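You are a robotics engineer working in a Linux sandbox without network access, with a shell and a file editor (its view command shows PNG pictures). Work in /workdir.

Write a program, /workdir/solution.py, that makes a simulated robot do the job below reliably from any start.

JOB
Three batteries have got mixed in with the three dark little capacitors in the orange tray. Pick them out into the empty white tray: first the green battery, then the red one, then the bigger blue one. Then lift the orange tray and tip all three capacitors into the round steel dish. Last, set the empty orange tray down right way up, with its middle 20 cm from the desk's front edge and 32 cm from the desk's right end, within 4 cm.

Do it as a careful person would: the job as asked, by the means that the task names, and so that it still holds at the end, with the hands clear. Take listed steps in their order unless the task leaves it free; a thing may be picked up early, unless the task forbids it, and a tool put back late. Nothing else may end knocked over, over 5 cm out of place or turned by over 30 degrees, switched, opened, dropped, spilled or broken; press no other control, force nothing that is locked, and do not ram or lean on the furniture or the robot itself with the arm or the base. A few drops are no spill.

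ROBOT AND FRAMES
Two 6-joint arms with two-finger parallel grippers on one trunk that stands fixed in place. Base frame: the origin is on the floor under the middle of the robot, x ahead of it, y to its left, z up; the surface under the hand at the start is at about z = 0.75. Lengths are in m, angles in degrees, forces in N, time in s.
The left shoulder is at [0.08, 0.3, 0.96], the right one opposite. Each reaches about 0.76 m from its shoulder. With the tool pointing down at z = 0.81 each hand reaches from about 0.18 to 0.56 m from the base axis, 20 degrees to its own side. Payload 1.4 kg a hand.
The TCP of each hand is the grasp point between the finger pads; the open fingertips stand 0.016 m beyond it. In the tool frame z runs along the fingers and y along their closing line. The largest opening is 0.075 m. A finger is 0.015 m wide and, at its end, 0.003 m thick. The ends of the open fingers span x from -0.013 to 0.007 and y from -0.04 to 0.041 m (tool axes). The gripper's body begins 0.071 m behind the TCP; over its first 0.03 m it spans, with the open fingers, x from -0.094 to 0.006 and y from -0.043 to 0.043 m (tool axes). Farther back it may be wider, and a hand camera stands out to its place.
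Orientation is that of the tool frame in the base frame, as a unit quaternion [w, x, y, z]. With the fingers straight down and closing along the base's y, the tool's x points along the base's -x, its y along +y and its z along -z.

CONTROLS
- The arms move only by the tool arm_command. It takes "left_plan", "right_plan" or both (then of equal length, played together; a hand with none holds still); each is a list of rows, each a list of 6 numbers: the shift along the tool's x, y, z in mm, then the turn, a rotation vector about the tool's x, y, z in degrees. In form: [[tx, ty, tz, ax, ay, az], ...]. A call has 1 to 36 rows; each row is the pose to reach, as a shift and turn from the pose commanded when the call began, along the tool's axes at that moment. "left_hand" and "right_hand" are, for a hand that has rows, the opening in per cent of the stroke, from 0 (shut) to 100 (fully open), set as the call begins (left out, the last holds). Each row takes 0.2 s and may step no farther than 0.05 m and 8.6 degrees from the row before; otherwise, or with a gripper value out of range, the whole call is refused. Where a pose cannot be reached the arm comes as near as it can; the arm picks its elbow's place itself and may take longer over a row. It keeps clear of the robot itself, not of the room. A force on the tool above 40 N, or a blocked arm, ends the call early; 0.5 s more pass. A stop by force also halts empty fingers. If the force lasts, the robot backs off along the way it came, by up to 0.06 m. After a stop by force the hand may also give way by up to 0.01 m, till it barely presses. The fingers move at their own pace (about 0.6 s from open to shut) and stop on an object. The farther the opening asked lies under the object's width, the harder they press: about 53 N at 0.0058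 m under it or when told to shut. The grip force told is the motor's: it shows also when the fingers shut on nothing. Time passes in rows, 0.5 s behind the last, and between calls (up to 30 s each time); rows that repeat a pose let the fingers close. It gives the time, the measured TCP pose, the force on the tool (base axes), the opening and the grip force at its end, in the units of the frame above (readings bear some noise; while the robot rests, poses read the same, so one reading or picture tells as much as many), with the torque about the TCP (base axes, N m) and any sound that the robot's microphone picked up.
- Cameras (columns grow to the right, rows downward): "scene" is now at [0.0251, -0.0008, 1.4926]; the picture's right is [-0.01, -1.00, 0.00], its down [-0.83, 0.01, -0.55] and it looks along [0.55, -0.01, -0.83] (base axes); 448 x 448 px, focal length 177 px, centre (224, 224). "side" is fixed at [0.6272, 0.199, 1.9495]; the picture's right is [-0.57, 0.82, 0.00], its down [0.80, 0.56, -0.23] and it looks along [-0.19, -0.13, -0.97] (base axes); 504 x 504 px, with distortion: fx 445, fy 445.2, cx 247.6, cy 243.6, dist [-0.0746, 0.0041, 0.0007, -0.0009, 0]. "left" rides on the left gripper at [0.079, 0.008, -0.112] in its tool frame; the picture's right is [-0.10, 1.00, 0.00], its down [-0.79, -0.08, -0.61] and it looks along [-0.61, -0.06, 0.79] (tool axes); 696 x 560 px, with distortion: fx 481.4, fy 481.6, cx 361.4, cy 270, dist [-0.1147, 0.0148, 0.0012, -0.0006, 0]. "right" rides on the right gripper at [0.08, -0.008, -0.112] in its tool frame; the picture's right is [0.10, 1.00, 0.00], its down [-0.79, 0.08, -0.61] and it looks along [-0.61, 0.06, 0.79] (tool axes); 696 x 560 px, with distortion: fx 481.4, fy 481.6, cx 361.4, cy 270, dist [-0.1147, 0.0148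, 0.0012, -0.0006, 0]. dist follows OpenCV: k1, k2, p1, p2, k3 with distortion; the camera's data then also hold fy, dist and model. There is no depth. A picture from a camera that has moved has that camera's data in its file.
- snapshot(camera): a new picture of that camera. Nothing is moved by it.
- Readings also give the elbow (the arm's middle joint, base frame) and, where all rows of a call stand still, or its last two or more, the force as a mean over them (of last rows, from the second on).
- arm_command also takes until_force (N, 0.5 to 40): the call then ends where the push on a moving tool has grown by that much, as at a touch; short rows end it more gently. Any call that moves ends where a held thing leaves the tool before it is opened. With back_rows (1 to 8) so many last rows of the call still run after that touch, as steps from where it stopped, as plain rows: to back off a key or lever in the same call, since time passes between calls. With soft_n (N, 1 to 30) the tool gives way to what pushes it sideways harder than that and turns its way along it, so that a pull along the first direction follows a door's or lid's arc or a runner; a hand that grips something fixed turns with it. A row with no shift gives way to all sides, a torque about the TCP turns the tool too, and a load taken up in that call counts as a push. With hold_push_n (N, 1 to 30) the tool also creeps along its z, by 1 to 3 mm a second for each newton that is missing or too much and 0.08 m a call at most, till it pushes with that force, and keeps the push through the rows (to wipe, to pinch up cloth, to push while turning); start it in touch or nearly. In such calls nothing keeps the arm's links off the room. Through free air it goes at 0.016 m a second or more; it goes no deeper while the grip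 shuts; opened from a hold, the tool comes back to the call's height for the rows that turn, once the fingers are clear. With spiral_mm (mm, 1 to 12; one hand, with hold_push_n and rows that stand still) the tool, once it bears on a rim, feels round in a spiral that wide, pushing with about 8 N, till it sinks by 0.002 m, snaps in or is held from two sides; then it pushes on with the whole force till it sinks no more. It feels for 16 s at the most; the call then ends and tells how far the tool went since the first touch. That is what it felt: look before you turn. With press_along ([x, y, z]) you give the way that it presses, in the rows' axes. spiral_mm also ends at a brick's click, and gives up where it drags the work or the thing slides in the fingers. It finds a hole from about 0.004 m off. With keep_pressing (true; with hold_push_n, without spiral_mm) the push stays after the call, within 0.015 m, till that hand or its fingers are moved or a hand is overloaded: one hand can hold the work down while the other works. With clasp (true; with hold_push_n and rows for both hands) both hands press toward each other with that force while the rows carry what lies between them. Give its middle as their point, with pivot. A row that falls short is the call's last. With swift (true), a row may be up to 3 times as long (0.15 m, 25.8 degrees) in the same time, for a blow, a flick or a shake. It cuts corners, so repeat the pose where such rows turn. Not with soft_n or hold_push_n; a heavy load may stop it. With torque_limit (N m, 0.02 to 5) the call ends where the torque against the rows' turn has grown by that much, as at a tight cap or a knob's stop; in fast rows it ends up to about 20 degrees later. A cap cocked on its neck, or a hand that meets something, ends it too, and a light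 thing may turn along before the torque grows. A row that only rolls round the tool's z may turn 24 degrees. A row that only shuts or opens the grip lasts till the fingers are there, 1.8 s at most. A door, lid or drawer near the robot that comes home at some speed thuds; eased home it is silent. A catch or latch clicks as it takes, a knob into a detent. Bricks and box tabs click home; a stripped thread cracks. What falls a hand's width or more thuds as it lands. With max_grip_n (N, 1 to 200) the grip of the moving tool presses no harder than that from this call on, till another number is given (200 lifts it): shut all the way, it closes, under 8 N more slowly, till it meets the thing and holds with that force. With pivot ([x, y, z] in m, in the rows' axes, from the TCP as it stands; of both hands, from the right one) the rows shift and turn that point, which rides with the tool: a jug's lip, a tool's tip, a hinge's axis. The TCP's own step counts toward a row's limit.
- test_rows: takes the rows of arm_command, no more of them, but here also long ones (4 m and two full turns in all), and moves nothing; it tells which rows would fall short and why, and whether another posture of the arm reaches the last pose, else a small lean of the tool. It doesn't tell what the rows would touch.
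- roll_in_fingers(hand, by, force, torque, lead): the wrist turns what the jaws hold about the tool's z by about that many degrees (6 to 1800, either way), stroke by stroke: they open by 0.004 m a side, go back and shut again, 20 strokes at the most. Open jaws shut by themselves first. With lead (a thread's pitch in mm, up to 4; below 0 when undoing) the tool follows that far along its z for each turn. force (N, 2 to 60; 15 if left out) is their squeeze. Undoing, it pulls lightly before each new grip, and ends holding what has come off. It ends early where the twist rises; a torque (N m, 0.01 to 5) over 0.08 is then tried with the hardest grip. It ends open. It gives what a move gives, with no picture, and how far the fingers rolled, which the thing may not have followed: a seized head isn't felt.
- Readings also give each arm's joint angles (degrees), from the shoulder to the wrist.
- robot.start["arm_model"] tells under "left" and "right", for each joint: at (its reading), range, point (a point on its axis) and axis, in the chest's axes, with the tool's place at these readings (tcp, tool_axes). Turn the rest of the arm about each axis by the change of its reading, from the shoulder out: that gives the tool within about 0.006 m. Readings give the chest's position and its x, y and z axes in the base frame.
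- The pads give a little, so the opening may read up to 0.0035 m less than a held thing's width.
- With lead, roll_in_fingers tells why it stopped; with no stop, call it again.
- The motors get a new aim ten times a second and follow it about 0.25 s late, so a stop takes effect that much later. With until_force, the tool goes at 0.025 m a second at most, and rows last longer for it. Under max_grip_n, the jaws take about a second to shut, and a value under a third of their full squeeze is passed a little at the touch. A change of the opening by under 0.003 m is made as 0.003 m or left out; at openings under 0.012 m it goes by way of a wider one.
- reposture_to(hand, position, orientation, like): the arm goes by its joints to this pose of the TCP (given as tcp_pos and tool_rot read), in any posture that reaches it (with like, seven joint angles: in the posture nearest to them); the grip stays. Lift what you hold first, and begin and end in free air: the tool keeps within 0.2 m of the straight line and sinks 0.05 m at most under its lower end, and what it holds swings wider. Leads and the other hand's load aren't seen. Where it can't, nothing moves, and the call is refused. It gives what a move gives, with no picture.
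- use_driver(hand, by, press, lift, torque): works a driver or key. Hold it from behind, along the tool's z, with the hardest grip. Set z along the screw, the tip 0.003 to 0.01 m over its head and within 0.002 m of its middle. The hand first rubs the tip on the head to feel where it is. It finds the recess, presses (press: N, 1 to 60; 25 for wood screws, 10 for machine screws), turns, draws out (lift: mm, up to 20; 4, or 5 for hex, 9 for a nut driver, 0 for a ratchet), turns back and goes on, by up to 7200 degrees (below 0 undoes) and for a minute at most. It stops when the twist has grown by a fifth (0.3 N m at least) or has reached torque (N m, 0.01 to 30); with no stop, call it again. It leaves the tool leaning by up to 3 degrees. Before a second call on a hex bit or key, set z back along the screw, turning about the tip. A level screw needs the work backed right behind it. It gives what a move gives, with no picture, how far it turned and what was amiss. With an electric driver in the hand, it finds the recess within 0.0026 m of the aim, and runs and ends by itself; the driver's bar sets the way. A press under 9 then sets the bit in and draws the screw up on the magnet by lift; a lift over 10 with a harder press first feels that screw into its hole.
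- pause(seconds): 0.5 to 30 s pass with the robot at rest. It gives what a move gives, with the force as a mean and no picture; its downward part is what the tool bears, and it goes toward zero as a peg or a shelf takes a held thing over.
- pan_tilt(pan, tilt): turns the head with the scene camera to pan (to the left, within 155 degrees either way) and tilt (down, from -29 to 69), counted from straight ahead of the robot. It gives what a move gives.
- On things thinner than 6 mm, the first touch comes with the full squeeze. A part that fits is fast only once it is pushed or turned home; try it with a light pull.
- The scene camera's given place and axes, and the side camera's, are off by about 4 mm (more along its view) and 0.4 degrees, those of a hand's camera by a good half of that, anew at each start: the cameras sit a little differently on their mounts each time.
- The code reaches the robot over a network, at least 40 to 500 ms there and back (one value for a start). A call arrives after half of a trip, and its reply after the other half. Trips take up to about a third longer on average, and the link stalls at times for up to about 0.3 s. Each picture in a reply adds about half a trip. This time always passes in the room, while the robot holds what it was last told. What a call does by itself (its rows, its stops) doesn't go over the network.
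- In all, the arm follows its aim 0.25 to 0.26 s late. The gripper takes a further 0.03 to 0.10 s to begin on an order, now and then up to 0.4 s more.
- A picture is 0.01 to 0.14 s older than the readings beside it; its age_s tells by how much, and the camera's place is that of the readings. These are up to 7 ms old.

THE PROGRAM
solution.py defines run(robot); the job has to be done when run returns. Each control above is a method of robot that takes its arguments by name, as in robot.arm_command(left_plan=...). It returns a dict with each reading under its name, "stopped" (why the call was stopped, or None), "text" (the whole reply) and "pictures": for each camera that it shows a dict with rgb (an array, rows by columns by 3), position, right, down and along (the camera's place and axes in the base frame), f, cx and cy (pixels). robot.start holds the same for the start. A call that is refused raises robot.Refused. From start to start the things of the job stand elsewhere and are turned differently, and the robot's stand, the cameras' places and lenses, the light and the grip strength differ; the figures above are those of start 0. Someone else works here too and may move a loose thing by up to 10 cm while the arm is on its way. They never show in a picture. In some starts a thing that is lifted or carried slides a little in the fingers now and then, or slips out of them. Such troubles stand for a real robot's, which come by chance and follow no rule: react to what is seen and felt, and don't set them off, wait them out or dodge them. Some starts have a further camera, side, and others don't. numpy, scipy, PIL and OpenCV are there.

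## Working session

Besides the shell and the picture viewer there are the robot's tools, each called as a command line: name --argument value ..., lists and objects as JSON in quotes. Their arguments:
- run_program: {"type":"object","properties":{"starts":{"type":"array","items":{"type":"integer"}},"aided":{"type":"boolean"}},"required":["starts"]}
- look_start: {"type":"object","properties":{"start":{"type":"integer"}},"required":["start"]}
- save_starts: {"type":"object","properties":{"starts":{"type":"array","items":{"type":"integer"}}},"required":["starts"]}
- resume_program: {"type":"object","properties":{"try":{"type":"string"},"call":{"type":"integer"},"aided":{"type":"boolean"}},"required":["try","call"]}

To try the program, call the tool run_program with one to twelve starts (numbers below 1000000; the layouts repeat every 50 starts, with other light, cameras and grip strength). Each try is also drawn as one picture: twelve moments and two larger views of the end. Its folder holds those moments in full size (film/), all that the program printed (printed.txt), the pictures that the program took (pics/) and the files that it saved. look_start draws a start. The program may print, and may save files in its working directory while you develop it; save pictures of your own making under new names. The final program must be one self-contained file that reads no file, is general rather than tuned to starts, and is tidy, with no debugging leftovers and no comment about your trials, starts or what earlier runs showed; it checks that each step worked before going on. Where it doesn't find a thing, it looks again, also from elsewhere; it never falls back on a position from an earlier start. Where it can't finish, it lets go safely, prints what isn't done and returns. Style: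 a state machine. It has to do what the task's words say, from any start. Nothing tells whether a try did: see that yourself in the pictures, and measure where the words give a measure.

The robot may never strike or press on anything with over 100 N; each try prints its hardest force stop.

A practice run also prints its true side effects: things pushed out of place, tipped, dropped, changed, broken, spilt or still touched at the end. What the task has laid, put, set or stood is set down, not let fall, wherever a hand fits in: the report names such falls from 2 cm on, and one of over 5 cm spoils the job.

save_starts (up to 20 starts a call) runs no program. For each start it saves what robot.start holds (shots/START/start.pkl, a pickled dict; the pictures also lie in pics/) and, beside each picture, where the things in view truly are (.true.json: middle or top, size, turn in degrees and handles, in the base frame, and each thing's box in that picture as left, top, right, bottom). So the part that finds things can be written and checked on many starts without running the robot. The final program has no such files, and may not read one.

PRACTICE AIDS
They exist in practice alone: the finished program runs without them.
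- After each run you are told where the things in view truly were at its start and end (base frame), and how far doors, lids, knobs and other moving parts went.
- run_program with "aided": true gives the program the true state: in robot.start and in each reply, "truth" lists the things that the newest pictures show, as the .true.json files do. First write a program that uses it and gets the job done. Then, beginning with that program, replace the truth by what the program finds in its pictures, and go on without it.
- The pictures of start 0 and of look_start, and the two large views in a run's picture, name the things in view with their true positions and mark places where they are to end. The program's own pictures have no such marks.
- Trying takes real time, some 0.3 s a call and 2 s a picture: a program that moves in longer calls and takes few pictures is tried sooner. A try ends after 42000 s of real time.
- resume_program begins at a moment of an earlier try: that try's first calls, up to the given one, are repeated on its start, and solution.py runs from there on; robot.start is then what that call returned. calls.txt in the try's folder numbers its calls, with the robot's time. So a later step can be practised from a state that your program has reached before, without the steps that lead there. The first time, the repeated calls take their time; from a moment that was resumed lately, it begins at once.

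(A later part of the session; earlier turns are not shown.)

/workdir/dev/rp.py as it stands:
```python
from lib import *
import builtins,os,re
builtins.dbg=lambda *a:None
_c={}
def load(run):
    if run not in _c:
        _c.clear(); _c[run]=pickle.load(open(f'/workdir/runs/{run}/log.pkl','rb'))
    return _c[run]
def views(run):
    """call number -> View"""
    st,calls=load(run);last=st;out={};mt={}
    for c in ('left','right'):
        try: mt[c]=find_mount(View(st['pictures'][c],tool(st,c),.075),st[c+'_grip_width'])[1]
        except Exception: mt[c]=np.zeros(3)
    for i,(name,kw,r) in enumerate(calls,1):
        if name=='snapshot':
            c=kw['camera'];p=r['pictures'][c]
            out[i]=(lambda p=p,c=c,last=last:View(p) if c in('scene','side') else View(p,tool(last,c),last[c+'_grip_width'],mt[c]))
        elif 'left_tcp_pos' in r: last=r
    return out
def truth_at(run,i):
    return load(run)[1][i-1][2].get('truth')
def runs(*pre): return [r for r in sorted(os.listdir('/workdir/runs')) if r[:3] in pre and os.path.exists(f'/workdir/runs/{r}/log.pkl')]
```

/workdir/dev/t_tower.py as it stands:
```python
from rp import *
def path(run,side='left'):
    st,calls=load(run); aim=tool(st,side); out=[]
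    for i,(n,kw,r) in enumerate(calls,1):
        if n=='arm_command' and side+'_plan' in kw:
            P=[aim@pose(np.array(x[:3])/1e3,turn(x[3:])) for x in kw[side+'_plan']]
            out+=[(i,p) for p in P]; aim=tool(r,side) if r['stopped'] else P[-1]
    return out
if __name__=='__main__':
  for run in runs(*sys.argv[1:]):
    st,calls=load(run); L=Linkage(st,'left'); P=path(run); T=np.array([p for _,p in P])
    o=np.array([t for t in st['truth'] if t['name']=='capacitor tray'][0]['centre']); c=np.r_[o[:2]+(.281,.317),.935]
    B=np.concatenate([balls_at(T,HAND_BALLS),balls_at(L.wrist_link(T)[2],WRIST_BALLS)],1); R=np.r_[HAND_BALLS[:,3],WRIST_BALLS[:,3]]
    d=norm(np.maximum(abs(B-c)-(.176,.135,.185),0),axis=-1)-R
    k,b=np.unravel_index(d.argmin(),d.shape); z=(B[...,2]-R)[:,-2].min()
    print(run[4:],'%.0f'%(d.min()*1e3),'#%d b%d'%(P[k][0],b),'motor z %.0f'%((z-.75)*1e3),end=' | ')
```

run_program --starts '[33,35,36,38,41,43,45,47,48,49]' --aided true

```text
start 33: the program ran to its end; ended at 210 s after 134 calls; force stops 0; side effects: none; picture: runs/020_start33/film.png
truly, at the start (base frame, m): small battery middle [0.505, 0.24, 0.759], turned 0.0 degrees; battery tray middle [0.508, 0.39, 0.758], turned 177.0 degrees; small battery middle [0.505, 0.2, 0.759], turned 0.0 degrees; aa battery middle [0.505, 0.16, 0.761], turned 0.0 degrees; capacitor tray middle [0.52, 0.2, 0.76], turned -90.0 degrees; steel parts dish middle [0.481, 0.013, 0.771], turned -18.0 degrees; capacitor middle [0.555, 0.249, 0.759], turned -90.0 degrees; capacitor middle [0.558, 0.209, 0.758], turned -90.0 degrees; capacitor middle [0.555, 0.164, 0.76], turned -90.0 degrees; bare desk strip top [0.48, 0.07, 0.75], turned -90.0 degrees; power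 resistor middle [0.686, -0.308, 0.758], turned -84.0 degrees; glass fuse middle [0.692, -0.202, 0.757], turned -98.0 degrees; precision screwdriver middle [0.723, -0.421, 0.756], turned -6.0 degrees; power resistor middle [0.73, -0.31, 0.758], turned -89.0 degrees; parts tray middle [0.735, -0.27, 0.758], turned -92.0 degrees; blown fuse middle [0.732, -0.204, 0.757], turned -88.0 degrees
truly, at the end (base frame, m): small battery middle [0.5, 0.425, 0.759], turned 2.0 degrees; battery tray middle [0.508, 0.39, 0.758], turned 177.0 degrees; small battery middle [0.504, 0.394, 0.759], turned 3.0 degrees; aa battery middle [0.495, 0.358, 0.761], turned 2.0 degrees; capacitor tray middle [0.562, -0.185, 0.76], turned -92.0 degrees; steel parts dish middle [0.481, 0.013, 0.771], turned -18.0 degrees; capacitor middle [0.486, 0.017, 0.769], turned 104.0 degrees; capacitor middle [0.466, 0.044, 0.768], turned -83.0 degrees; capacitor middle [0.47, 0.02, 0.786], turned -5.0 degrees; bare desk strip top [0.48, 0.07, 0.75], turned -90.0 degrees
off goal [15.2 -0.6]
The job is done.

start 35: the program ran to its end; ended at 206 s after 133 calls; force stops 0; side effects: none; picture: runs/020_start35/film.png
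truly, at the start (base frame, m): small battery middle [0.555, 0.14, 0.759], turned 0.0 degrees; battery tray middle [0.552, 0.339, 0.758], turned -133.0 degrees; small battery middle [0.555, 0.1, 0.759], turned 0.0 degrees; aa battery middle [0.555, 0.06, 0.761], turned 0.0 degrees; capacitor tray middle [0.57, 0.1, 0.76], turned -90.0 degrees; steel parts dish middle [0.548, -0.081, 0.771], turned 7.0 degrees; capacitor middle [0.605, 0.149, 0.759], turned -90.0 degrees; capacitor middle [0.605, 0.064, 0.76], turned -90.0 degrees; bare desk strip top [0.53, -0.03, 0.75], turned -90.0 degrees; glass fuse middle [0.742, -0.302, 0.757], turned -98.0 degrees; power resistor middle [0.736, -0.408, 0.758], turned -84.0 degrees; blown fuse middle [0.782, -0.304, 0.757], turned -88.0 degrees; parts tray middle [0.785, -0.37, 0.758], turned -92.0 degrees; power resistor middle [0.78, -0.41, 0.758], turned -89.0 degrees; plastic jug middle [0.634, 0.637, 0.818], turned -10.0 degrees; computer power button middle [0.705, 0.497, 1.121], slid to -0.0 (shut 0.0, open 0.002)
truly, at the end (base frame, m): small battery middle [0.547, 0.37, 0.759], turned -2.0 degrees; battery tray middle [0.552, 0.339, 0.758], turned -133.0 degrees; small battery middle [0.541, 0.337, 0.759], turned -2.0 degrees; aa battery middle [0.542, 0.311, 0.761], turned -2.0 degrees; capacitor tray middle [0.599, -0.296, 0.76], turned -91.0 degrees; steel parts dish middle [0.548, -0.081, 0.771], turned 7.0 degrees; capacitor middle [0.57, -0.045, 0.769], turned -174.0 degrees; capacitor middle [0.532, -0.024, 0.778], turned -110.0 degrees; capacitor middle [0.495, -0.092, 0.77], turned 96.0 degrees; bare desk strip top [0.53, -0.03, 0.75], turned -90.0 degrees
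truly, parts that move: computer power button slides from 0 (shut) to 2 (open) mm: -0 at the start, -0 to -0 on the way, -0 at the end
off goal [ -3.4 -10.7]
The job is done.

start 36: the program ran to its end; ended at 255 s after 141 calls; force stops 0; side effects: none; picture: runs/020_start36/film.png
truly, at the start (base frame, m): small battery middle [0.505, 0.14, 0.759], turned 0.0 degrees; battery tray middle [0.507, 0.327, 0.758], turned 50.0 degrees; small battery middle [0.505, 0.1, 0.759], turned 0.0 degrees; aa battery middle [0.505, 0.06, 0.761], turned 0.0 degrees; capacitor tray middle [0.52, 0.1, 0.76], turned -90.0 degrees; steel parts dish middle [0.472, -0.097, 0.771], turned -15.0 degrees; capacitor middle [0.555, 0.149, 0.759], turned -90.0 degrees; capacitor middle [0.555, 0.064, 0.76], turned -90.0 degrees; bare desk strip top [0.48, -0.03, 0.75], turned -90.0 degrees; glass fuse middle [0.692, -0.302, 0.757], turned -98.0 degrees; power resistor middle [0.686, -0.408, 0.758], turned -84.0 degrees; blown fuse middle [0.732, -0.304, 0.757], turned -88.0 degrees; parts tray middle [0.735, -0.37, 0.758], turned -92.0 degrees; power resistor middle [0.73, -0.41, 0.758], turned -89.0 degrees; precision screwdriver middle [0.723, -0.521, 0.756], turned -6.0 degrees; plastic jug middle [0.584, 0.637, 0.818], turned -10.0 degrees
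truly, at the end (base frame, m): small battery middle [0.503, 0.36, 0.759], turned 0.0 degrees; battery tray middle [0.507, 0.327, 0.758], turned 50.0 degrees; small battery middle [0.503, 0.329, 0.759], turned 0.0 degrees; aa battery middle [0.501, 0.298, 0.761], turned 0.0 degrees; capacitor tray middle [0.57, -0.296, 0.76], turned -91.0 degrees; steel parts dish middle [0.472, -0.097, 0.771], turned -15.0 degrees; capacitor middle [0.481, -0.06, 0.769], turned 153.0 degrees; capacitor middle [0.45, -0.066, 0.768], turned 111.0 degrees; capacitor middle [0.483, -0.079, 0.77], turned -153.0 degrees; bare desk strip top [0.48, -0.03, 0.75], turned -90.0 degrees; plastic jug middle [0.584, 0.637, 0.818], turned -10.0 degrees
truly, parts that move: computer power button slides from 0 (shut) to 2 (open) mm: -0 at the start, -0 to -0 on the way, -0 at the end
Trouble: the orange tray has been moved
off goal [21.9 -7.9]
The job is done.

start 38: the program ran to its end; ended at 263 s after 165 calls; force stops 0; side effects: none; picture: runs/020_start38/film.png
truly, at the start (base frame, m): small battery middle [0.555, 0.24, 0.759], turned 0.0 degrees; battery tray middle [0.585, 0.408, 0.758], turned 6.0 degrees; small battery middle [0.555, 0.2, 0.759], turned 0.0 degrees; aa battery middle [0.555, 0.16, 0.761], turned 0.0 degrees; capacitor tray middle [0.57, 0.2, 0.76], turned -90.0 degrees; steel parts dish middle [0.484, 0.011, 0.771], turned -85.0 degrees; capacitor middle [0.605, 0.249, 0.759], turned -90.0 degrees; capacitor middle [0.608, 0.209, 0.758], turned -90.0 degrees; capacitor middle [0.605, 0.164, 0.76], turned -90.0 degrees; bare desk strip top [0.53, 0.07, 0.75], turned -90.0 degrees; power resistor middle [0.736, -0.308, 0.758], turned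 -84.0 degrees; glass fuse middle [0.742, -0.202, 0.757], turned -98.0 degrees; precision screwdriver middle [0.773, -0.421, 0.756], turned -6.0 degrees; case screw middle [0.752, 0.158, 0.756], turned 50.0 degrees; power resistor middle [0.78, -0.31, 0.758], turned -89.0 degrees; parts tray middle [0.785, -0.27, 0.758], turned -92.0 degrees
truly, at the end (base frame, m): small battery middle [0.575, 0.444, 0.759], turned 2.0 degrees; battery tray middle [0.585, 0.408, 0.758], turned 6.0 degrees; small battery middle [0.578, 0.412, 0.759], turned 2.0 degrees; aa battery middle [0.569, 0.377, 0.761], turned 2.0 degrees; capacitor tray middle [0.61, -0.179, 0.76], turned -93.0 degrees; steel parts dish middle [0.484, 0.011, 0.771], turned -85.0 degrees; capacitor middle [0.476, 0.073, 0.783], turned -78.0 degrees; capacitor middle [0.457, 0.044, 0.768], turned 108.0 degrees; capacitor middle [0.506, 0.045, 0.77], turned 0.0 degrees; bare desk strip top [0.53, 0.07, 0.75], turned -90.0 degrees
Trouble: no hand can take the orange tray
off goal [8.2 2.6]
The job is done.

start 41: the program ran to its end; ended at 237 s after 130 calls; force stops 0; side effects: none; picture: runs/020_start41/film.png
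truly, at the start (base frame, m): small battery middle [0.455, 0.24, 0.759], turned 0.0 degrees; battery tray middle [0.473, 0.463, 0.758], turned -80.0 degrees; small battery middle [0.455, 0.2, 0.759], turned 0.0 degrees; aa battery middle [0.455, 0.16, 0.761], turned 0.0 degrees; capacitor tray middle [0.47, 0.2, 0.76], turned -90.0 degrees; steel parts dish middle [0.472, 0.003, 0.771], turned 10.0 degrees; capacitor middle [0.505, 0.249, 0.759], turned -90.0 degrees; capacitor middle [0.505, 0.164, 0.76], turned -90.0 degrees; bare desk strip top [0.43, 0.07, 0.75], turned -90.0 degrees; power resistor middle [0.636, -0.308, 0.758], turned -84.0 degrees; glass fuse middle [0.642, -0.202, 0.757], turned -98.0 degrees; precision screwdriver middle [0.673, -0.421, 0.756], turned -6.0 degrees; power resistor middle [0.68, -0.31, 0.758], turned -89.0 degrees; parts tray middle [0.685, -0.27, 0.758], turned -92.0 degrees; blown fuse middle [0.682, -0.204, 0.757], turned -88.0 degrees; precision screwdriver middle [0.683, -0.454, 0.756], turned 3.0 degrees
truly, at the end (base frame, m): small battery middle [0.468, 0.495, 0.759], turned 0.0 degrees; battery tray middle [0.473, 0.463, 0.758], turned -80.0 degrees; small battery middle [0.469, 0.462, 0.759], turned 0.0 degrees; aa battery middle [0.466, 0.43, 0.761], turned 0.0 degrees; capacitor tray middle [0.501, -0.181, 0.76], turned -90.0 degrees; steel parts dish middle [0.472, 0.003, 0.771], turned 10.0 degrees; capacitor middle [0.498, 0.032, 0.769], turned 2.0 degrees; capacitor middle [0.443, -0.005, 0.77], turned -35.0 degrees; bare desk strip top [0.43, 0.07, 0.75], turned -90.0 degrees; plastic jug middle [0.534, 0.737, 0.818], turned -10.0 degrees; computer power button middle [0.605, 0.597, 1.121], slid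 to -0.0 (shut 0.0, open 0.002)
truly, parts that move: computer power button slides from 0 (shut) to 2 (open) mm: -0 at the start, -0 to -0 on the way, -0 at the end
off goal [-1.2  0.3]
The job is done.

start 43: the program ran to its end; ended at 428 s after 270 calls; force stops 0; side effects: none; picture: runs/020_start43/film.png
truly, at the start (base frame, m): small battery middle [0.455, 0.19, 0.759], turned 0.0 degrees; battery tray middle [0.463, 0.368, 0.758], turned 4.0 degrees; small battery middle [0.455, 0.15, 0.759], turned 0.0 degrees; aa battery middle [0.455, 0.11, 0.761], turned 0.0 degrees; capacitor tray middle [0.47, 0.15, 0.76], turned -90.0 degrees; steel parts dish middle [0.468, -0.052, 0.771], turned -177.0 degrees; capacitor middle [0.505, 0.199, 0.759], turned -90.0 degrees; capacitor middle [0.508, 0.159, 0.758], turned -90.0 degrees; capacitor middle [0.505, 0.114, 0.76], turned -90.0 degrees; bare desk strip top [0.43, 0.02, 0.75], turned -90.0 degrees; power resistor middle [0.636, -0.358, 0.758], turned -84.0 degrees; glass fuse middle [0.642, -0.252, 0.757], turned -98.0 degrees; power resistor middle [0.68, -0.36, 0.758], turned -89.0 degrees; blown fuse middle [0.682, -0.254, 0.757], turned -88.0 degrees; parts tray middle [0.685, -0.32, 0.758], turned -92.0 degrees; precision screwdriver middle [0.673, -0.471, 0.756], turned -6.0 degrees
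truly, at the end (base frame, m): small battery middle [0.452, 0.399, 0.759], turned -4.0 degrees; battery tray middle [0.463, 0.368, 0.758], turned 4.0 degrees; small battery middle [0.46, 0.368, 0.759], turned -4.0 degrees; aa battery middle [0.452, 0.334, 0.761], turned -3.0 degrees; capacitor tray middle [0.503, -0.229, 0.76], turned -89.0 degrees; steel parts dish middle [0.468, -0.052, 0.771], turned -177.0 degrees; capacitor middle [0.468, -0.024, 0.769], turned -78.0 degrees; capacitor middle [0.473, -0.062, 0.779], turned -163.0 degrees; capacitor middle [0.483, -0.029, 0.77], turned -83.0 degrees; bare desk strip top [0.43, 0.02, 0.75], turned -90.0 degrees; plastic jug middle [0.534, 0.687, 0.818], turned -10.0 degrees
Trouble: the fingers missed the spilt capacitor
Trouble: the fingers missed the spilt capacitor
Trouble: the fingers missed the spilt capacitor
off goal [1.  3.4]
The job is done.

start 45: the program ran to its end; ended at 269 s after 144 calls; force stops 0; side effects: none; picture: runs/020_start45/film.png
truly, at the start (base frame, m): small battery middle [0.505, 0.19, 0.759], turned 0.0 degrees; battery tray middle [0.547, 0.383, 0.758], turned 1.0 degrees; small battery middle [0.505, 0.15, 0.759], turned 0.0 degrees; aa battery middle [0.505, 0.11, 0.761], turned 0.0 degrees; capacitor tray middle [0.52, 0.15, 0.76], turned -90.0 degrees; steel parts dish middle [0.5, -0.065, 0.771], turned -1.0 degrees; capacitor middle [0.555, 0.199, 0.759], turned -90.0 degrees; capacitor middle [0.555, 0.114, 0.76], turned -90.0 degrees; bare desk strip top [0.48, 0.02, 0.75], turned -90.0 degrees; power resistor middle [0.686, -0.358, 0.758], turned -84.0 degrees; glass fuse middle [0.692, -0.252, 0.757], turned -98.0 degrees; power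 resistor middle [0.73, -0.36, 0.758], turned -89.0 degrees; blown fuse middle [0.732, -0.254, 0.757], turned -88.0 degrees; parts tray middle [0.735, -0.32, 0.758], turned -92.0 degrees; precision screwdriver middle [0.723, -0.471, 0.756], turned -6.0 degrees; precision screwdriver middle [0.733, -0.504, 0.756], turned 3.0 degrees
truly, at the end (base frame, m): small battery middle [0.545, 0.42, 0.759], turned 1.0 degrees; battery tray middle [0.547, 0.383, 0.758], turned 1.0 degrees; small battery middle [0.544, 0.387, 0.759], turned 2.0 degrees; aa battery middle [0.539, 0.354, 0.761], turned 3.0 degrees; capacitor tray middle [0.553, -0.244, 0.76], turned -92.0 degrees; steel parts dish middle [0.591, -0.057, 0.771], turned 3.0 degrees; capacitor middle [0.555, -0.052, 0.769], turned 21.0 degrees; capacitor middle [0.595, -0.088, 0.768], turned 100.0 degrees; capacitor middle [0.557, -0.077, 0.77], turned 20.0 degrees; bare desk strip top [0.48, 0.02, 0.75], turned -90.0 degrees
truly, parts that move: computer power button slides from 0 (shut) to 2 (open) mm: -0 at the start, -0 to -0 on the way, -0 at the end
Trouble: the left arm was held back
Trouble: the left arm was held back
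Trouble: the left arm was stopped: stopped in row 9 (left hand): the arm was blocked (forearm on something outside); the commanded pose is now the measured one
Trouble: the left arm was held back
Trouble: the left arm was held back
off goal [ 4.5 -7.8]
The job is done.

start 47: the program ran to its end; ended at 257 s after 159 calls; force stops 0; side effects: none; picture: runs/020_start47/film.png
truly, at the start (base frame, m): small battery middle [0.555, 0.19, 0.759], turned 0.0 degrees; battery tray middle [0.552, 0.408, 0.758], turned 71.0 degrees; small battery middle [0.555, 0.15, 0.759], turned 0.0 degrees; aa battery middle [0.555, 0.11, 0.761], turned 0.0 degrees; capacitor tray middle [0.57, 0.15, 0.76], turned -90.0 degrees; steel parts dish middle [0.567, -0.057, 0.771], turned -4.0 degrees; capacitor middle [0.605, 0.199, 0.759], turned -90.0 degrees; capacitor middle [0.605, 0.114, 0.76], turned -90.0 degrees; bare desk strip top [0.53, 0.02, 0.75], turned -90.0 degrees; power resistor middle [0.736, -0.358, 0.758], turned -84.0 degrees; glass fuse middle [0.742, -0.252, 0.757], turned -98.0 degrees; power resistor middle [0.78, -0.36, 0.758], turned -89.0 degrees; blown fuse middle [0.782, -0.254, 0.757], turned -88.0 degrees; parts tray middle [0.785, -0.32, 0.758], turned -92.0 degrees; precision screwdriver middle [0.773, -0.471, 0.756], turned -6.0 degrees; case screw middle [0.752, 0.108, 0.756], turned 50.0 degrees
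truly, at the end (base frame, m): small battery middle [0.547, 0.441, 0.759], turned -2.0 degrees; battery tray middle [0.552, 0.408, 0.758], turned 71.0 degrees; small battery middle [0.546, 0.405, 0.759], turned -2.0 degrees; aa battery middle [0.545, 0.374, 0.761], turned -2.0 degrees; capacitor tray middle [0.601, -0.239, 0.76], turned -88.0 degrees; steel parts dish middle [0.567, -0.057, 0.771], turned -4.0 degrees; capacitor middle [0.555, -0.054, 0.769], turned 135.0 degrees; capacitor middle [0.572, -0.067, 0.768], turned 102.0 degrees; capacitor middle [0.524, -0.063, 0.77], turned -25.0 degrees; bare desk strip top [0.53, 0.02, 0.75], turned -90.0 degrees
truly, parts that move: computer power button slides from 0 (shut) to 2 (open) mm: -0 at the start, -0 to -0 on the way, -0 at the end
Trouble: the orange tray has been moved
off goal [ 0.3 -5.5]
The job is done.

start 48: the program ran to its end; ended at 230 s after 130 calls; force stops 0; side effects: none; picture: runs/020_start48/film.png
truly, at the start (base frame, m): small battery middle [0.455, 0.14, 0.759], turned 0.0 degrees; battery tray middle [0.461, 0.313, 0.758], turned -131.0 degrees; small battery middle [0.455, 0.1, 0.759], turned 0.0 degrees; aa battery middle [0.455, 0.06, 0.761], turned 0.0 degrees; capacitor tray middle [0.47, 0.1, 0.76], turned -90.0 degrees; steel parts dish middle [0.391, -0.087, 0.771], turned -100.0 degrees; capacitor middle [0.505, 0.149, 0.759], turned -90.0 degrees; capacitor middle [0.508, 0.109, 0.758], turned -90.0 degrees; capacitor middle [0.505, 0.064, 0.76], turned -90.0 degrees; bare desk strip top [0.43, -0.03, 0.75], turned -90.0 degrees; glass fuse middle [0.642, -0.302, 0.757], turned -98.0 degrees; power resistor middle [0.636, -0.408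, 0.758], turned -84.0 degrees; blown fuse middle [0.682, -0.304, 0.757], turned -88.0 degrees; parts tray middle [0.685, -0.37, 0.758], turned -92.0 degrees; power resistor middle [0.68, -0.41, 0.758], turned -89.0 degrees; glass fuse middle [0.722, -0.305, 0.757], turned -78.0 degrees
truly, at the end (base frame, m): small battery middle [0.455, 0.346, 0.759], turned -2.0 degrees; battery tray middle [0.461, 0.313, 0.758], turned -131.0 degrees; small battery middle [0.454, 0.313, 0.759], turned -3.0 degrees; aa battery middle [0.457, 0.28, 0.761], turned -2.0 degrees; capacitor tray middle [0.513, -0.279, 0.76], turned -96.0 degrees; steel parts dish middle [0.391, -0.087, 0.771], turned -100.0 degrees; capacitor middle [0.411, -0.107, 0.769], turned 74.0 degrees; capacitor middle [0.424, -0.078, 0.768], turned -162.0 degrees; capacitor middle [0.385, -0.131, 0.77], turned 33.0 degrees; bare desk strip top [0.43, -0.03, 0.75], turned -90.0 degrees; plastic jug middle [0.534, 0.637, 0.818], turned -10.0 degrees; power resistor middle [0.636, -0.408, 0.758], turned -84.0 degrees
off goal [13.8  3.7]
The job is done.

start 49: the program ran to its end; ended at 222 s after 131 calls; force stops 0; side effects: none; picture: runs/020_start49/film.png
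truly, at the start (base frame, m): small battery middle [0.505, 0.24, 0.759], turned 0.0 degrees; battery tray middle [0.519, 0.467, 0.758], turned 164.0 degrees; small battery middle [0.505, 0.2, 0.759], turned 0.0 degrees; aa battery middle [0.505, 0.16, 0.761], turned 0.0 degrees; capacitor tray middle [0.52, 0.2, 0.76], turned -90.0 degrees; steel parts dish middle [0.418, -0.011, 0.771], turned -91.0 degrees; capacitor middle [0.555, 0.249, 0.759], turned -90.0 degrees; capacitor middle [0.558, 0.209, 0.758], turned -90.0 degrees; capacitor middle [0.555, 0.164, 0.76], turned -90.0 degrees; bare desk strip top [0.48, 0.07, 0.75], turned -90.0 degrees; power resistor middle [0.686, -0.308, 0.758], turned -84.0 degrees; glass fuse middle [0.692, -0.202, 0.757], turned -98.0 degrees; precision screwdriver middle [0.723, -0.421, 0.756], turned -6.0 degrees; power resistor middle [0.73, -0.31, 0.758], turned -89.0 degrees; parts tray middle [0.735, -0.27, 0.758], turned -92.0 degrees; precision screwdriver middle [0.733, -0.454, 0.756], turned 3.0 degrees
truly, at the end (base frame, m): small battery middle [0.513, 0.501, 0.759], turned 2.0 degrees; battery tray middle [0.519, 0.467, 0.758], turned 164.0 degrees; small battery middle [0.513, 0.47, 0.759], turned 2.0 degrees; aa battery middle [0.495, 0.432, 0.761], turned 2.0 degrees; capacitor tray middle [0.547, -0.172, 0.76], turned -86.0 degrees; steel parts dish middle [0.418, -0.011, 0.771], turned -91.0 degrees; capacitor middle [0.402, 0.03, 0.783], turned -74.0 degrees; capacitor middle [0.365, 0.01, 0.767], turned -100.0 degrees; capacitor middle [0.401, 0.015, 0.77], turned -59.0 degrees; bare desk strip top [0.48, 0.07, 0.75], turned -90.0 degrees
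off goal [-4.6  8.3]
The job is done.
```

```bash
cd /workdir && grep -n -m1 "TAKE TRAY" runs/020_start45/dbg.txt; awk '/TAKE TRAY/{f=1} f' runs/020_start45/dbg.txt | cut -c1-175 | head -75; dev/py t_tower.py 020
```

```text
144:TAKE TRAY
TAKE TRAY
   grip left 0.8 (array([-53.5,  19.3,  22.9]), array([-0. , -5. , -8.7]))
  #85 l n15 t145.8 aim[438.3 -37.4 866. ] lag[ 1.5 -0.3  4.2] [-0.7 -0.3 -0.1] w74.9 F[-3.5  4.7 -1.2] m32 
  #86 snap left
   sight steel dish [498.2 -72.9] yaw 14.0 s0.99 d0.8 e[-2.3 -0.3  2.9] TRUE [500. -65. 771.] -1.0 0
  #87 l n8 t149.2 aim[451.9 156.5 865.4] lag[ 1.3  2.6 -4.7] [0.5 0.7 0.3] w74.9 F[ 4.2 -2.3  0.1] m52 
  #88 snap left
   sight orange tray [523.5 145.4] yaw 178.7 s0.99 d1.3 e[-2.  -0.1  3.4] TRUE [521. 149. 760.] -90.0 0
   grip left 0.8 (array([-53.5,  19.3,  22.9]), array([-0. , -5. , -8.7]))
  #89 l n18 t154.7 aim[470.5 165.9 811.2] lag[ 3.7 -0.1  3.6] [ 0.7 -0.7 -0.5] w26.6 F[-1.3 -0.8  1.5] m27 
  #90 snap left
   sight orange tray [520.4 150.8] yaw 179.6 s1.00 d1.4 e[-2.  -1.4  6. ] TRUE [521. 149. 760.] -90.0 0
  #91 l n4 t157.4 aim[468.1 168.9 793.5] lag[3.3 0.3 2.8] [ 0.3 -0.7 -0. ] w26.6 F[-0.7 -1.3  1.2] m27 
  #92 l n6 t159.5 aim[464.8 168.6 768.5] lag[4.6 0.3 7.9] [-0.4 -0.9  0. ] w26.6 F[-5.1 -1.   4.5] m27 
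  #93 l n2 t160.7 aim[464.8 168.6 763.5] lag[ 5.7 -1.  12.5] [-1.2 -1.  -0. ] w26.2 F[-3.1  0.9  4.9] m27 
   miss [ 2.4 -1.3 -2.5]
  #94 l n2 t162.0 aim[464.8 168.6 778. ] lag[ 5.  -1.2 -0.9] [-1.3 -0.7 -0. ] w26.6 F[ 2.2 -0.6 -1. ] m27 
  #95 l n2 t163.3 aim[464.8 168.6 780. ] lag[ 3.8 -1.1 -2.6] [-1.  -0.3 -0.1] w26.6 F[ 3.8  0.1 -3.8] m27 
  #96 l n2 t164.6 aim[464.8 168.6 782. ] lag[ 2.  -0.4 -4.3] [-0.8  0.2  0. ] w26.6 F[ 3.2  0.6 -2.6] m27 
  #97 l n2 t165.9 aim[464.8 168.6 784. ] lag[ 1.  -0.1 -4.5] [-0.8  0.4 -0. ] w26.6 F[ 3.   0.4 -1.1] m27 
  #98 l n4 t167.8 aim[464.8 168.6 784. ] lag[ 0.9  0.2 -4.6] [-0.8  0.1 -0.1] w2.4 F[3.9 0.4 0.2] m27 
  #99 l n5 t169.7 aim[464.8 168.6 834. ] lag[ -4.9   0.8 -10.2] [-0.3  1.5 -0. ] w2.4 F[ 0.2  0.2 -2.5] m27 
  #100 snap left
   held 1.0 [ 0.1 -0.2  1.3] [ 0.  -1.3  0.2]
POUR
  #101 snap scene
   dish wood 0.0
   pour 0.8 7
  #102 l n28 t177.8 aim[603.4  -6.7 910.3] lag[-1.5  5.1 -3.3] [0.5 1.  0. ] w2.4 F[-3.3  2.4  0.5] m32 
  #103 snap scene
   dish wood 0.0
  #104 l n24 t184.1 aim[540.5 -23.5 871.8] lag[ 0.9  3.6 -5.3] [1.  1.1 0.2] w2.4 F[-0.7  1.7  1.1] m8 
  #105 l n8 t186.6 aim[540.5 -23.5 871.8] lag[ 1.8  2.5 -2.3] [0.7 0.8 0.1] w2.4 F[-1.1  1.1  1.8] m8 
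  #106 snap scene
    TRUE capacitor tray [575. -70. 864.] -15.0 123
    TRUE capacitor [555. -52. 769.] 21.0 90
    TRUE capacitor [595. -88. 768.] 100.0 180
    TRUE capacitor [557. -77. 770.] 20.0 0
  #107 l n9 t190.0 aim[603.4  -6.7 919.3] lag[-2.2  2.7 -2.4] [ 1.2  0.2 -0.3] w2.4 F[-5.7  4.1 -1.2] m30 
SET DOWN
   spot False [490.2 123.6] -15
  #108 l n19 t200.3 aim[443.6 157.  814.9] lag[2.  1.4 0.1] [ 0.9 -0.4  0.1] w2.4 F[-1.4 -0.3  1.2] m36 
  #109 snap left
   held 1.0 [-0.5 -0.   0.5] [-0.2  0.1  0. ]
  #110 l n4 t202.6 aim[444.6 155.5 795.6] lag[1.9 1.2 0.5] [ 1.1 -0.1 -0. ] w2.4 F[-1.1 -1.2  0.8] m42 
  #111 l n6 t204.7 aim[442.7 154.2 770.6] lag[3.8 0.8 6.2] [ 0.8 -0.9 -0.1] w2.4 F[-3.3 -0.2  2.9] m43 
  #112 l n2 t206.0 aim[442.7 154.2 765.6] lag[ 4.1  0.6 10.9] [ 0.7 -0.8 -0.1] w2.4 F[-4.2 -0.5  6.5] m43 
   miss [ 2.2 -0.7 -4.1]
  #113 l n2 t207.3 aim[442.7 154.2 778.5] lag[ 3.8  0.5 -0.5] [ 0.4 -0.6  0.1] w2.4 F[-0.4  0.   1.8] m43 
  #114 l n4 t209.2 aim[442.7 154.2 778.5] lag[ 3.7  0.5 -0.6] [ 0.4 -0.6  0.1] w14.3 F[ 1.5  0.1 -0.1] m43 
  #115 l n5 t211.1 aim[442.7 154.2 828.5] lag[-4.3  1.5 -9.2] [ 0.5  1.  -0. ] w14.3 F[ 0.3 -1.1 -3.8] m37 
CHECK TRAY
  #116 l n4 t212.9 aim[491.6 128.7 892.4] lag[-1.   2.1  1.5] [-0.2 -0.9 -0. ] w74.5 F[-6.7  1.3 -0.7] m17 
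  #117 snap left
   sight orange tray [492.4 115.5] yaw -15.5 s1.00 d3.2 e[-2.  -1.6  3.3] TRUE [494. 119. 760.] -105.0 0
   contents 0
SEARCH
  #118 l n17 t218.2 aim[488.2 -21.8 883.4] lag[ 1.7  0.8 -7.8] [0.1 0.8 0.4] w74.5 F[ 4.7 -4.   0.8] m36 
  #119 snap left
   sight steel dish [591.5 -67.6] yaw 5.0 s0.99 d1.1 e[-2.3 -0.8  2.3] TRUE [591. -57. 771.] 3.0 0
   parts TRUE [545. 420. 759.]1 [544. 387. 759.]2 [539. 354. 761.]3
SURVEY
  #120 l n15 t223.1 aim[220.  460.  942.3] lag[-1.3 -1.4 -4.2] [ 0.2 -0.4  0.4] w74.5 F[-1.1 -2.4 -1.5] m21 
  #121 snap scene
room [ 558.4 -236.8] [array([548.6, 387. ]), array([591.5, -67.6]), array([492.4, 115.5])] specks []
TAKE TRAY
   grip right 0.84 (array([ -6. , -78.5,  21.1]), array([ 3.4,  0. , -9.4]))
  #122 r n21 t229.8 aim[426.5  88.9 862.5] lag[ 0.5 -1.9 -1. ] [ 0.6  0.2 -0.4] w74.9 F[-4.5 -4.5 -0.2] m15 
  #123 snap right
   sight orange tray [499.8 119.2] yaw 166.9 s0.99 d1.0 e[-1.3  1.7 -1.8] TRUE [494. 119. 760.] -105.0 0
   grip right 0.84 (array([-31. , -78.5,  21.1]), array([ 3.4,  0. , -9.4]))
  #124 r n7 t233.1 aim[451.8  49.8 804.3] lag[-0.6  1.1  3.9] [0.3 0.3 0.1] w26.2 F[-0.9 -0.4  1. ] m22 
  #125 snap right
   sight orange tray [498.  114.7] yaw -13.2 s1.00 d0.8 e[-1.2  2.6 -0.8] TRUE [494. 119. 760.] -105.0 0
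  #126 r n5 t235.8 aim[448.2  44.6 785.5] lag[0.7 0.6 3.6] [ 0.1 -0.4 -0.1] w26.2 F[-0.6  0.7  1.5] m20 
start33 49 #44 b13 motor z 86 | start35 49 #62 b13 motor z 93 | start36 43 #63 b13 motor z 101 | start38 21 #63 b13 motor z 83 | start41 37 #96 b13 motor z 89 | start43 46 #41 b13 motor z 92 | start45 3 #19 b13 motor z 85 | start47 45 #122 b13 motor z 99 | start48 40 #64 b13 motor z 75 | start49 48 #41 b13 motor z 87 | 
```

View /workdir/runs/020_start45/film.png

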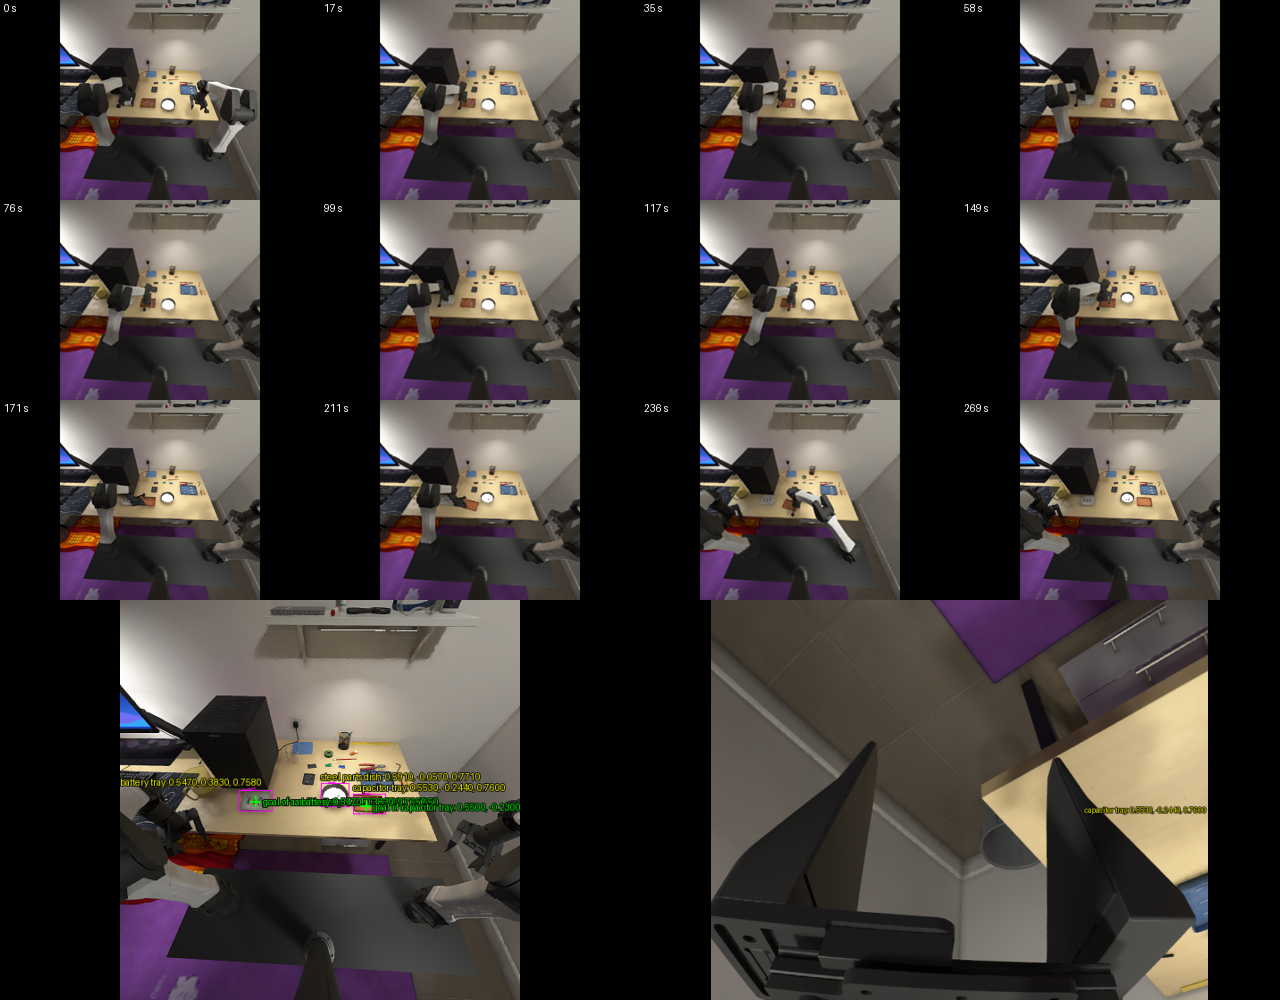

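```bash
cd /workdir && sed -n 1,62p runs/020_start45/dbg.txt | cut -c1-200; cat dev/t_tower.py
```

```text
SURVEY
  #1 l n10 t2.8 aim[220. 460. 940.] lag[-0.1  0.5 -4.4] [-0.5  0.9  0.2] w74.9 F[ 0.2 -0.6 -2.3] m22 
  #2 r n10 t5.7 aim[ 220. -460.  940.] lag[-1.6  0.9 -3.1] [-0.1  0.8 -0.2] w74.9 F[ 0.3  1.1 -1.1] m22 
  #3 snap scene
room [ 558.4 -236.8] [array([531. , 153.4]), array([560.3, 388. ]), array([505.3, -61.1])] specks []
LOCATE green battery
  #4 l n15 t11.0 aim[477.9 161.5 872.5] lag[ 0.5 -0.2  3.6] [-0.8 -0.2  0.3] w74.9 F[-6.2  2.  -1.1] m31 
  #5 snap left
   sight orange tray [523.3 144.9] yaw 179.1 s0.99 d1.8 e[-1.3  0.5  2. ] TRUE [520. 150. 760.] -90.0 0
   parts g[508.6 185.2]0 r[507.6 144.7]-3 b[510.1 105.1]-2 TRUE [505. 190. 759.]0 [505. 150. 759.]0 [505. 110. 761.]0
PICK green battery
  #6 l n4 t13.8 aim[502.6 185.2 803.1] lag[ 1.4 -2.3  4.3] [-0.4 -0.  -0.5] w39.9 F[-0.5 -0.4  0. ] m58 
  #7 snap left
   sight orange tray [521.9 149.8] yaw 178.7 s0.98 d0.7 e[-1.8 -0.6  1.7] TRUE [520. 150. 760.] -90.0 0
   parts g[506.8 190. ]-1 r[506.7 150. ]-1 b[510.1 110.3]-3 TRUE [505. 190. 759.]0 [505. 150. 759.]0 [505. 110. 761.]0
   pinch [0. 0. 0.] 26.5 8.0
  #8 l n4 t16.5 aim[501.2 188.9 787.6] lag[ 3.5 -0.9  5.4] [-0.1 -0.9  0.1] w25.9 F[ 1.1 -0.7  1.4] m63 
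  #9 l n6 t18.6 aim[497.7 189.9 762.2] lag[ 1.7 -0.5 10.6] [-0.1 -0.5 -0. ] w25.9 F[-0.9  0.4  4.8] m66 
   miss [-1.8  0.5  0.2]
  #10 l n2 t19.9 aim[497.7 189.9 774.8] lag[ 1.4 -1.8 -1. ] [-0.1 -0.5 -0.2] w25.9 F[-1.4  0.3  0.6] m65 
  #11 l n2 t21.2 aim[497.7 189.9 776.8] lag[ 1.6 -0.9 -2.8] [-0.1 -0.4 -0. ] w25.9 F[-0.9 -1.1 -1.5] m64 
  #12 l n2 t22.5 aim[497.7 189.9 778.8] lag[ 0.2 -0.8 -4.8] [ 0.1 -0.2 -0.1] w25.9 F[-0.5 -0.2 -1.8] m64 
  #13 l n2 t23.8 aim[497.7 189.9 780.8] lag[-1.9 -0.2 -6.8] [ 0.1  0.4 -0.1] w25.9 F[ 0.4 -0.1 -1.5] m64 
  #14 l n2 t25.1 aim[497.7 189.9 782.8] lag[-3.8  0.2 -7.5] [ 0.3  0.7 -0. ] w25.9 F[ 1.9  0.  -3.4] m63 
  #15 l n4 t27.0 aim[497.7 189.9 782.8] lag[-3.   0.3 -6.4] [ 0.1  1.  -0.2] w9.1 F[ 0.  -0.1 -0.2] m63 
  #16 l n5 t28.8 aim[497.7 189.9 830.8] lag[-4.   0.4 -9. ] [ 0.2  1.2 -0.1] w9.1 F[-1.6  0.  -3.3] m55 
  #17 snap left
   in hand 0.27
PLACE green battery
  #18 l n9 t32.4 aim[544.3 421.  814.8] lag[-21.8 -37.9  14.9] [-1.1  5.4 -3.6] w9.1 F[-13.5 -10.8   3.9] m44 
  #19 l n9 t35.1 aim[497.7 189.9 830.8] lag[-1.5 -1.1 -5.2] [-0.3  0.9 -0.1] w9.1 F[ 3.3 -1.  -1.7] m55 
TROUBLE Trouble('the left arm was held back') 
RECOVER
PLACE green battery
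  #20 l n9 t38.0 aim[544.3 421.  814.8] lag[-19.4 -31.8  11.4] [-1.   4.6 -3.1] w9.1 F[-19.3 -12.    2.9] m44 
  #21 l n9 t40.7 aim[497.7 189.9 830.8] lag[-1.9 -1.8 -6.8] [-0.   0.8 -0.3] w9.1 F[ 3.5  0.6 -3.4] m55 
TROUBLE Trouble('the left arm was held back') 
RECOVER
PLACE green battery
  #22 l n9 t43.6 aim[544.3 421.  814.8] lag[ -6.7 -29.6   9.2] [-0.1  0.3 -0.5] w9.1 F[6.7 0.8 0.9] m44 stopped in row 9 (left hand): the arm was blocked (forearm on something outside); the commanded 
TROUBLE Trouble('the left arm was stopped: stopped in row 9 (left hand): the arm was blocked (forearm on something outside); the commanded pose is now the measured one') 
RECOVER
PLACE green battery
  #23 l n3 t45.3 aim[544.3 421.  814.8] lag[-15.4 -28.3  12.2] [-0.8  3.2 -2.7] w9.1 F[-17.2  -9.5   3.5] m44 
  #24 l n3 t46.8 aim[537.6 391.4 824. ] lag[-1.  -0.3  0.1] [-0.2  0.4 -0.3] w9.1 F[5.  1.1 1.2] m48 
TROUBLE Trouble('the left arm was held back') 
RECOVER
PLACE green battery
  #25 l n3 t48.5 aim[544.3 421.  814.8] lag[-17.4 -28.   12.7] [-0.6  3.9 -2.3] w9.1 F[-16.8  -9.3   2.1] m44 
  #26 l n3 t50.0 aim[537.6 391.4 824. ] lag[-3.  -0.7 -1.8] [-0.2  0.7 -0.4] w9.1 F[4.6 0.5 0. ] m48 
TROUBLE Trouble('the left arm was held back') 
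RECOVER
PLACE green battery
  #27 l n3 t51.7 aim[544.3 421.  814.8] lag[-15.2 -22.9  10.3] [-0.8  3.2 -2. ] w9.1 F[-15.9  -9.1   4.1] m44 
  #28 snap left
   sight white tray [548.6 390.8] yaw -0.2 s0.99 d1.3 e[-0.5 -2.1  1.7] TRUE [547. 383. 758.] 1.0 0
   parts TRUE [538. 390. 809.]-1 [505. 150. 759.]0 [505. 112. 761.]0
  #29 l n6 t54.8 aim[534.6 423.3 787.8] lag[1.2 4.4 5.1] [ 0.1 -0.4  0.5] w9.1 F[0.  0.6 0.6] m53 
  #30 l n2 t56.1 aim[533.3 419.  787.8] lag[-0.1  2.7  0.4] [ 0.1 -0.4  0.6] w9.1 F[-0.4  0.4  0.1] m53 
  #31 l n6 t58.1 aim[534.7 420.6 762.8] lag[ 1.9  1.5 14. ] [ 0.3 -0.8  0.4] w8.8 F[-4.5 -0.6  5.2] m54 
   miss [ 2.  -1.2  4. ]
  #32 l n2 t59.4 aim[534.7 420.6 778.8] lag[-0.5  0.8 -1.5] [ 0.1 -0.1  0.5] w8.8 F[-4.1 -1.7  0.1] m53 
from rp import *
def path(run,side='left'):
    st,calls=load(run); aim=tool(st,side); out=[]
    for i,(n,kw,r) in enumerate(calls,1):
        if n=='arm_command' and side+'_plan' in kw:
            P=[aim@pose(np.array(x[:3])/1e3,turn(x[3:])) for x in kw[side+'_plan']]
            out+=[(i,p) for p in P]; aim=tool(r,side) if r['stopped'] else P[-1]
    return out
if __name__=='__main__':
  for run in runs(*sys.argv[1:]):
    st,calls=load(run); L=Linkage(st,'left'); P=path(run); T=np.array([p for _,p in P])
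    o=np.array([t for t in st['truth'] if t['name']=='capacitor tray'][0]['centre']); c=np.r_[o[:2]+(.281,.317),.935]
    B=np.concatenate([balls_at(T,HAND_BALLS),balls_at(L.wrist_link(T)[2],WRIST_BALLS)],1); R=np.r_[HAND_BALLS[:,3],WRIST_BALLS[:,3]]
    d=norm(np.maximum(abs(B-c)-(.176,.135,.185),0),axis=-1)-R
    k,b=np.unravel_index(d.argmin(),d.shape); z=(B[...,2]-R)[:,-2].min()
    print(run[4:],'%.0f'%(d.min()*1e3),'#%d b%d'%(P[k][0],b),'motor z %.0f'%((z-.75)*1e3),end=' | ')
```

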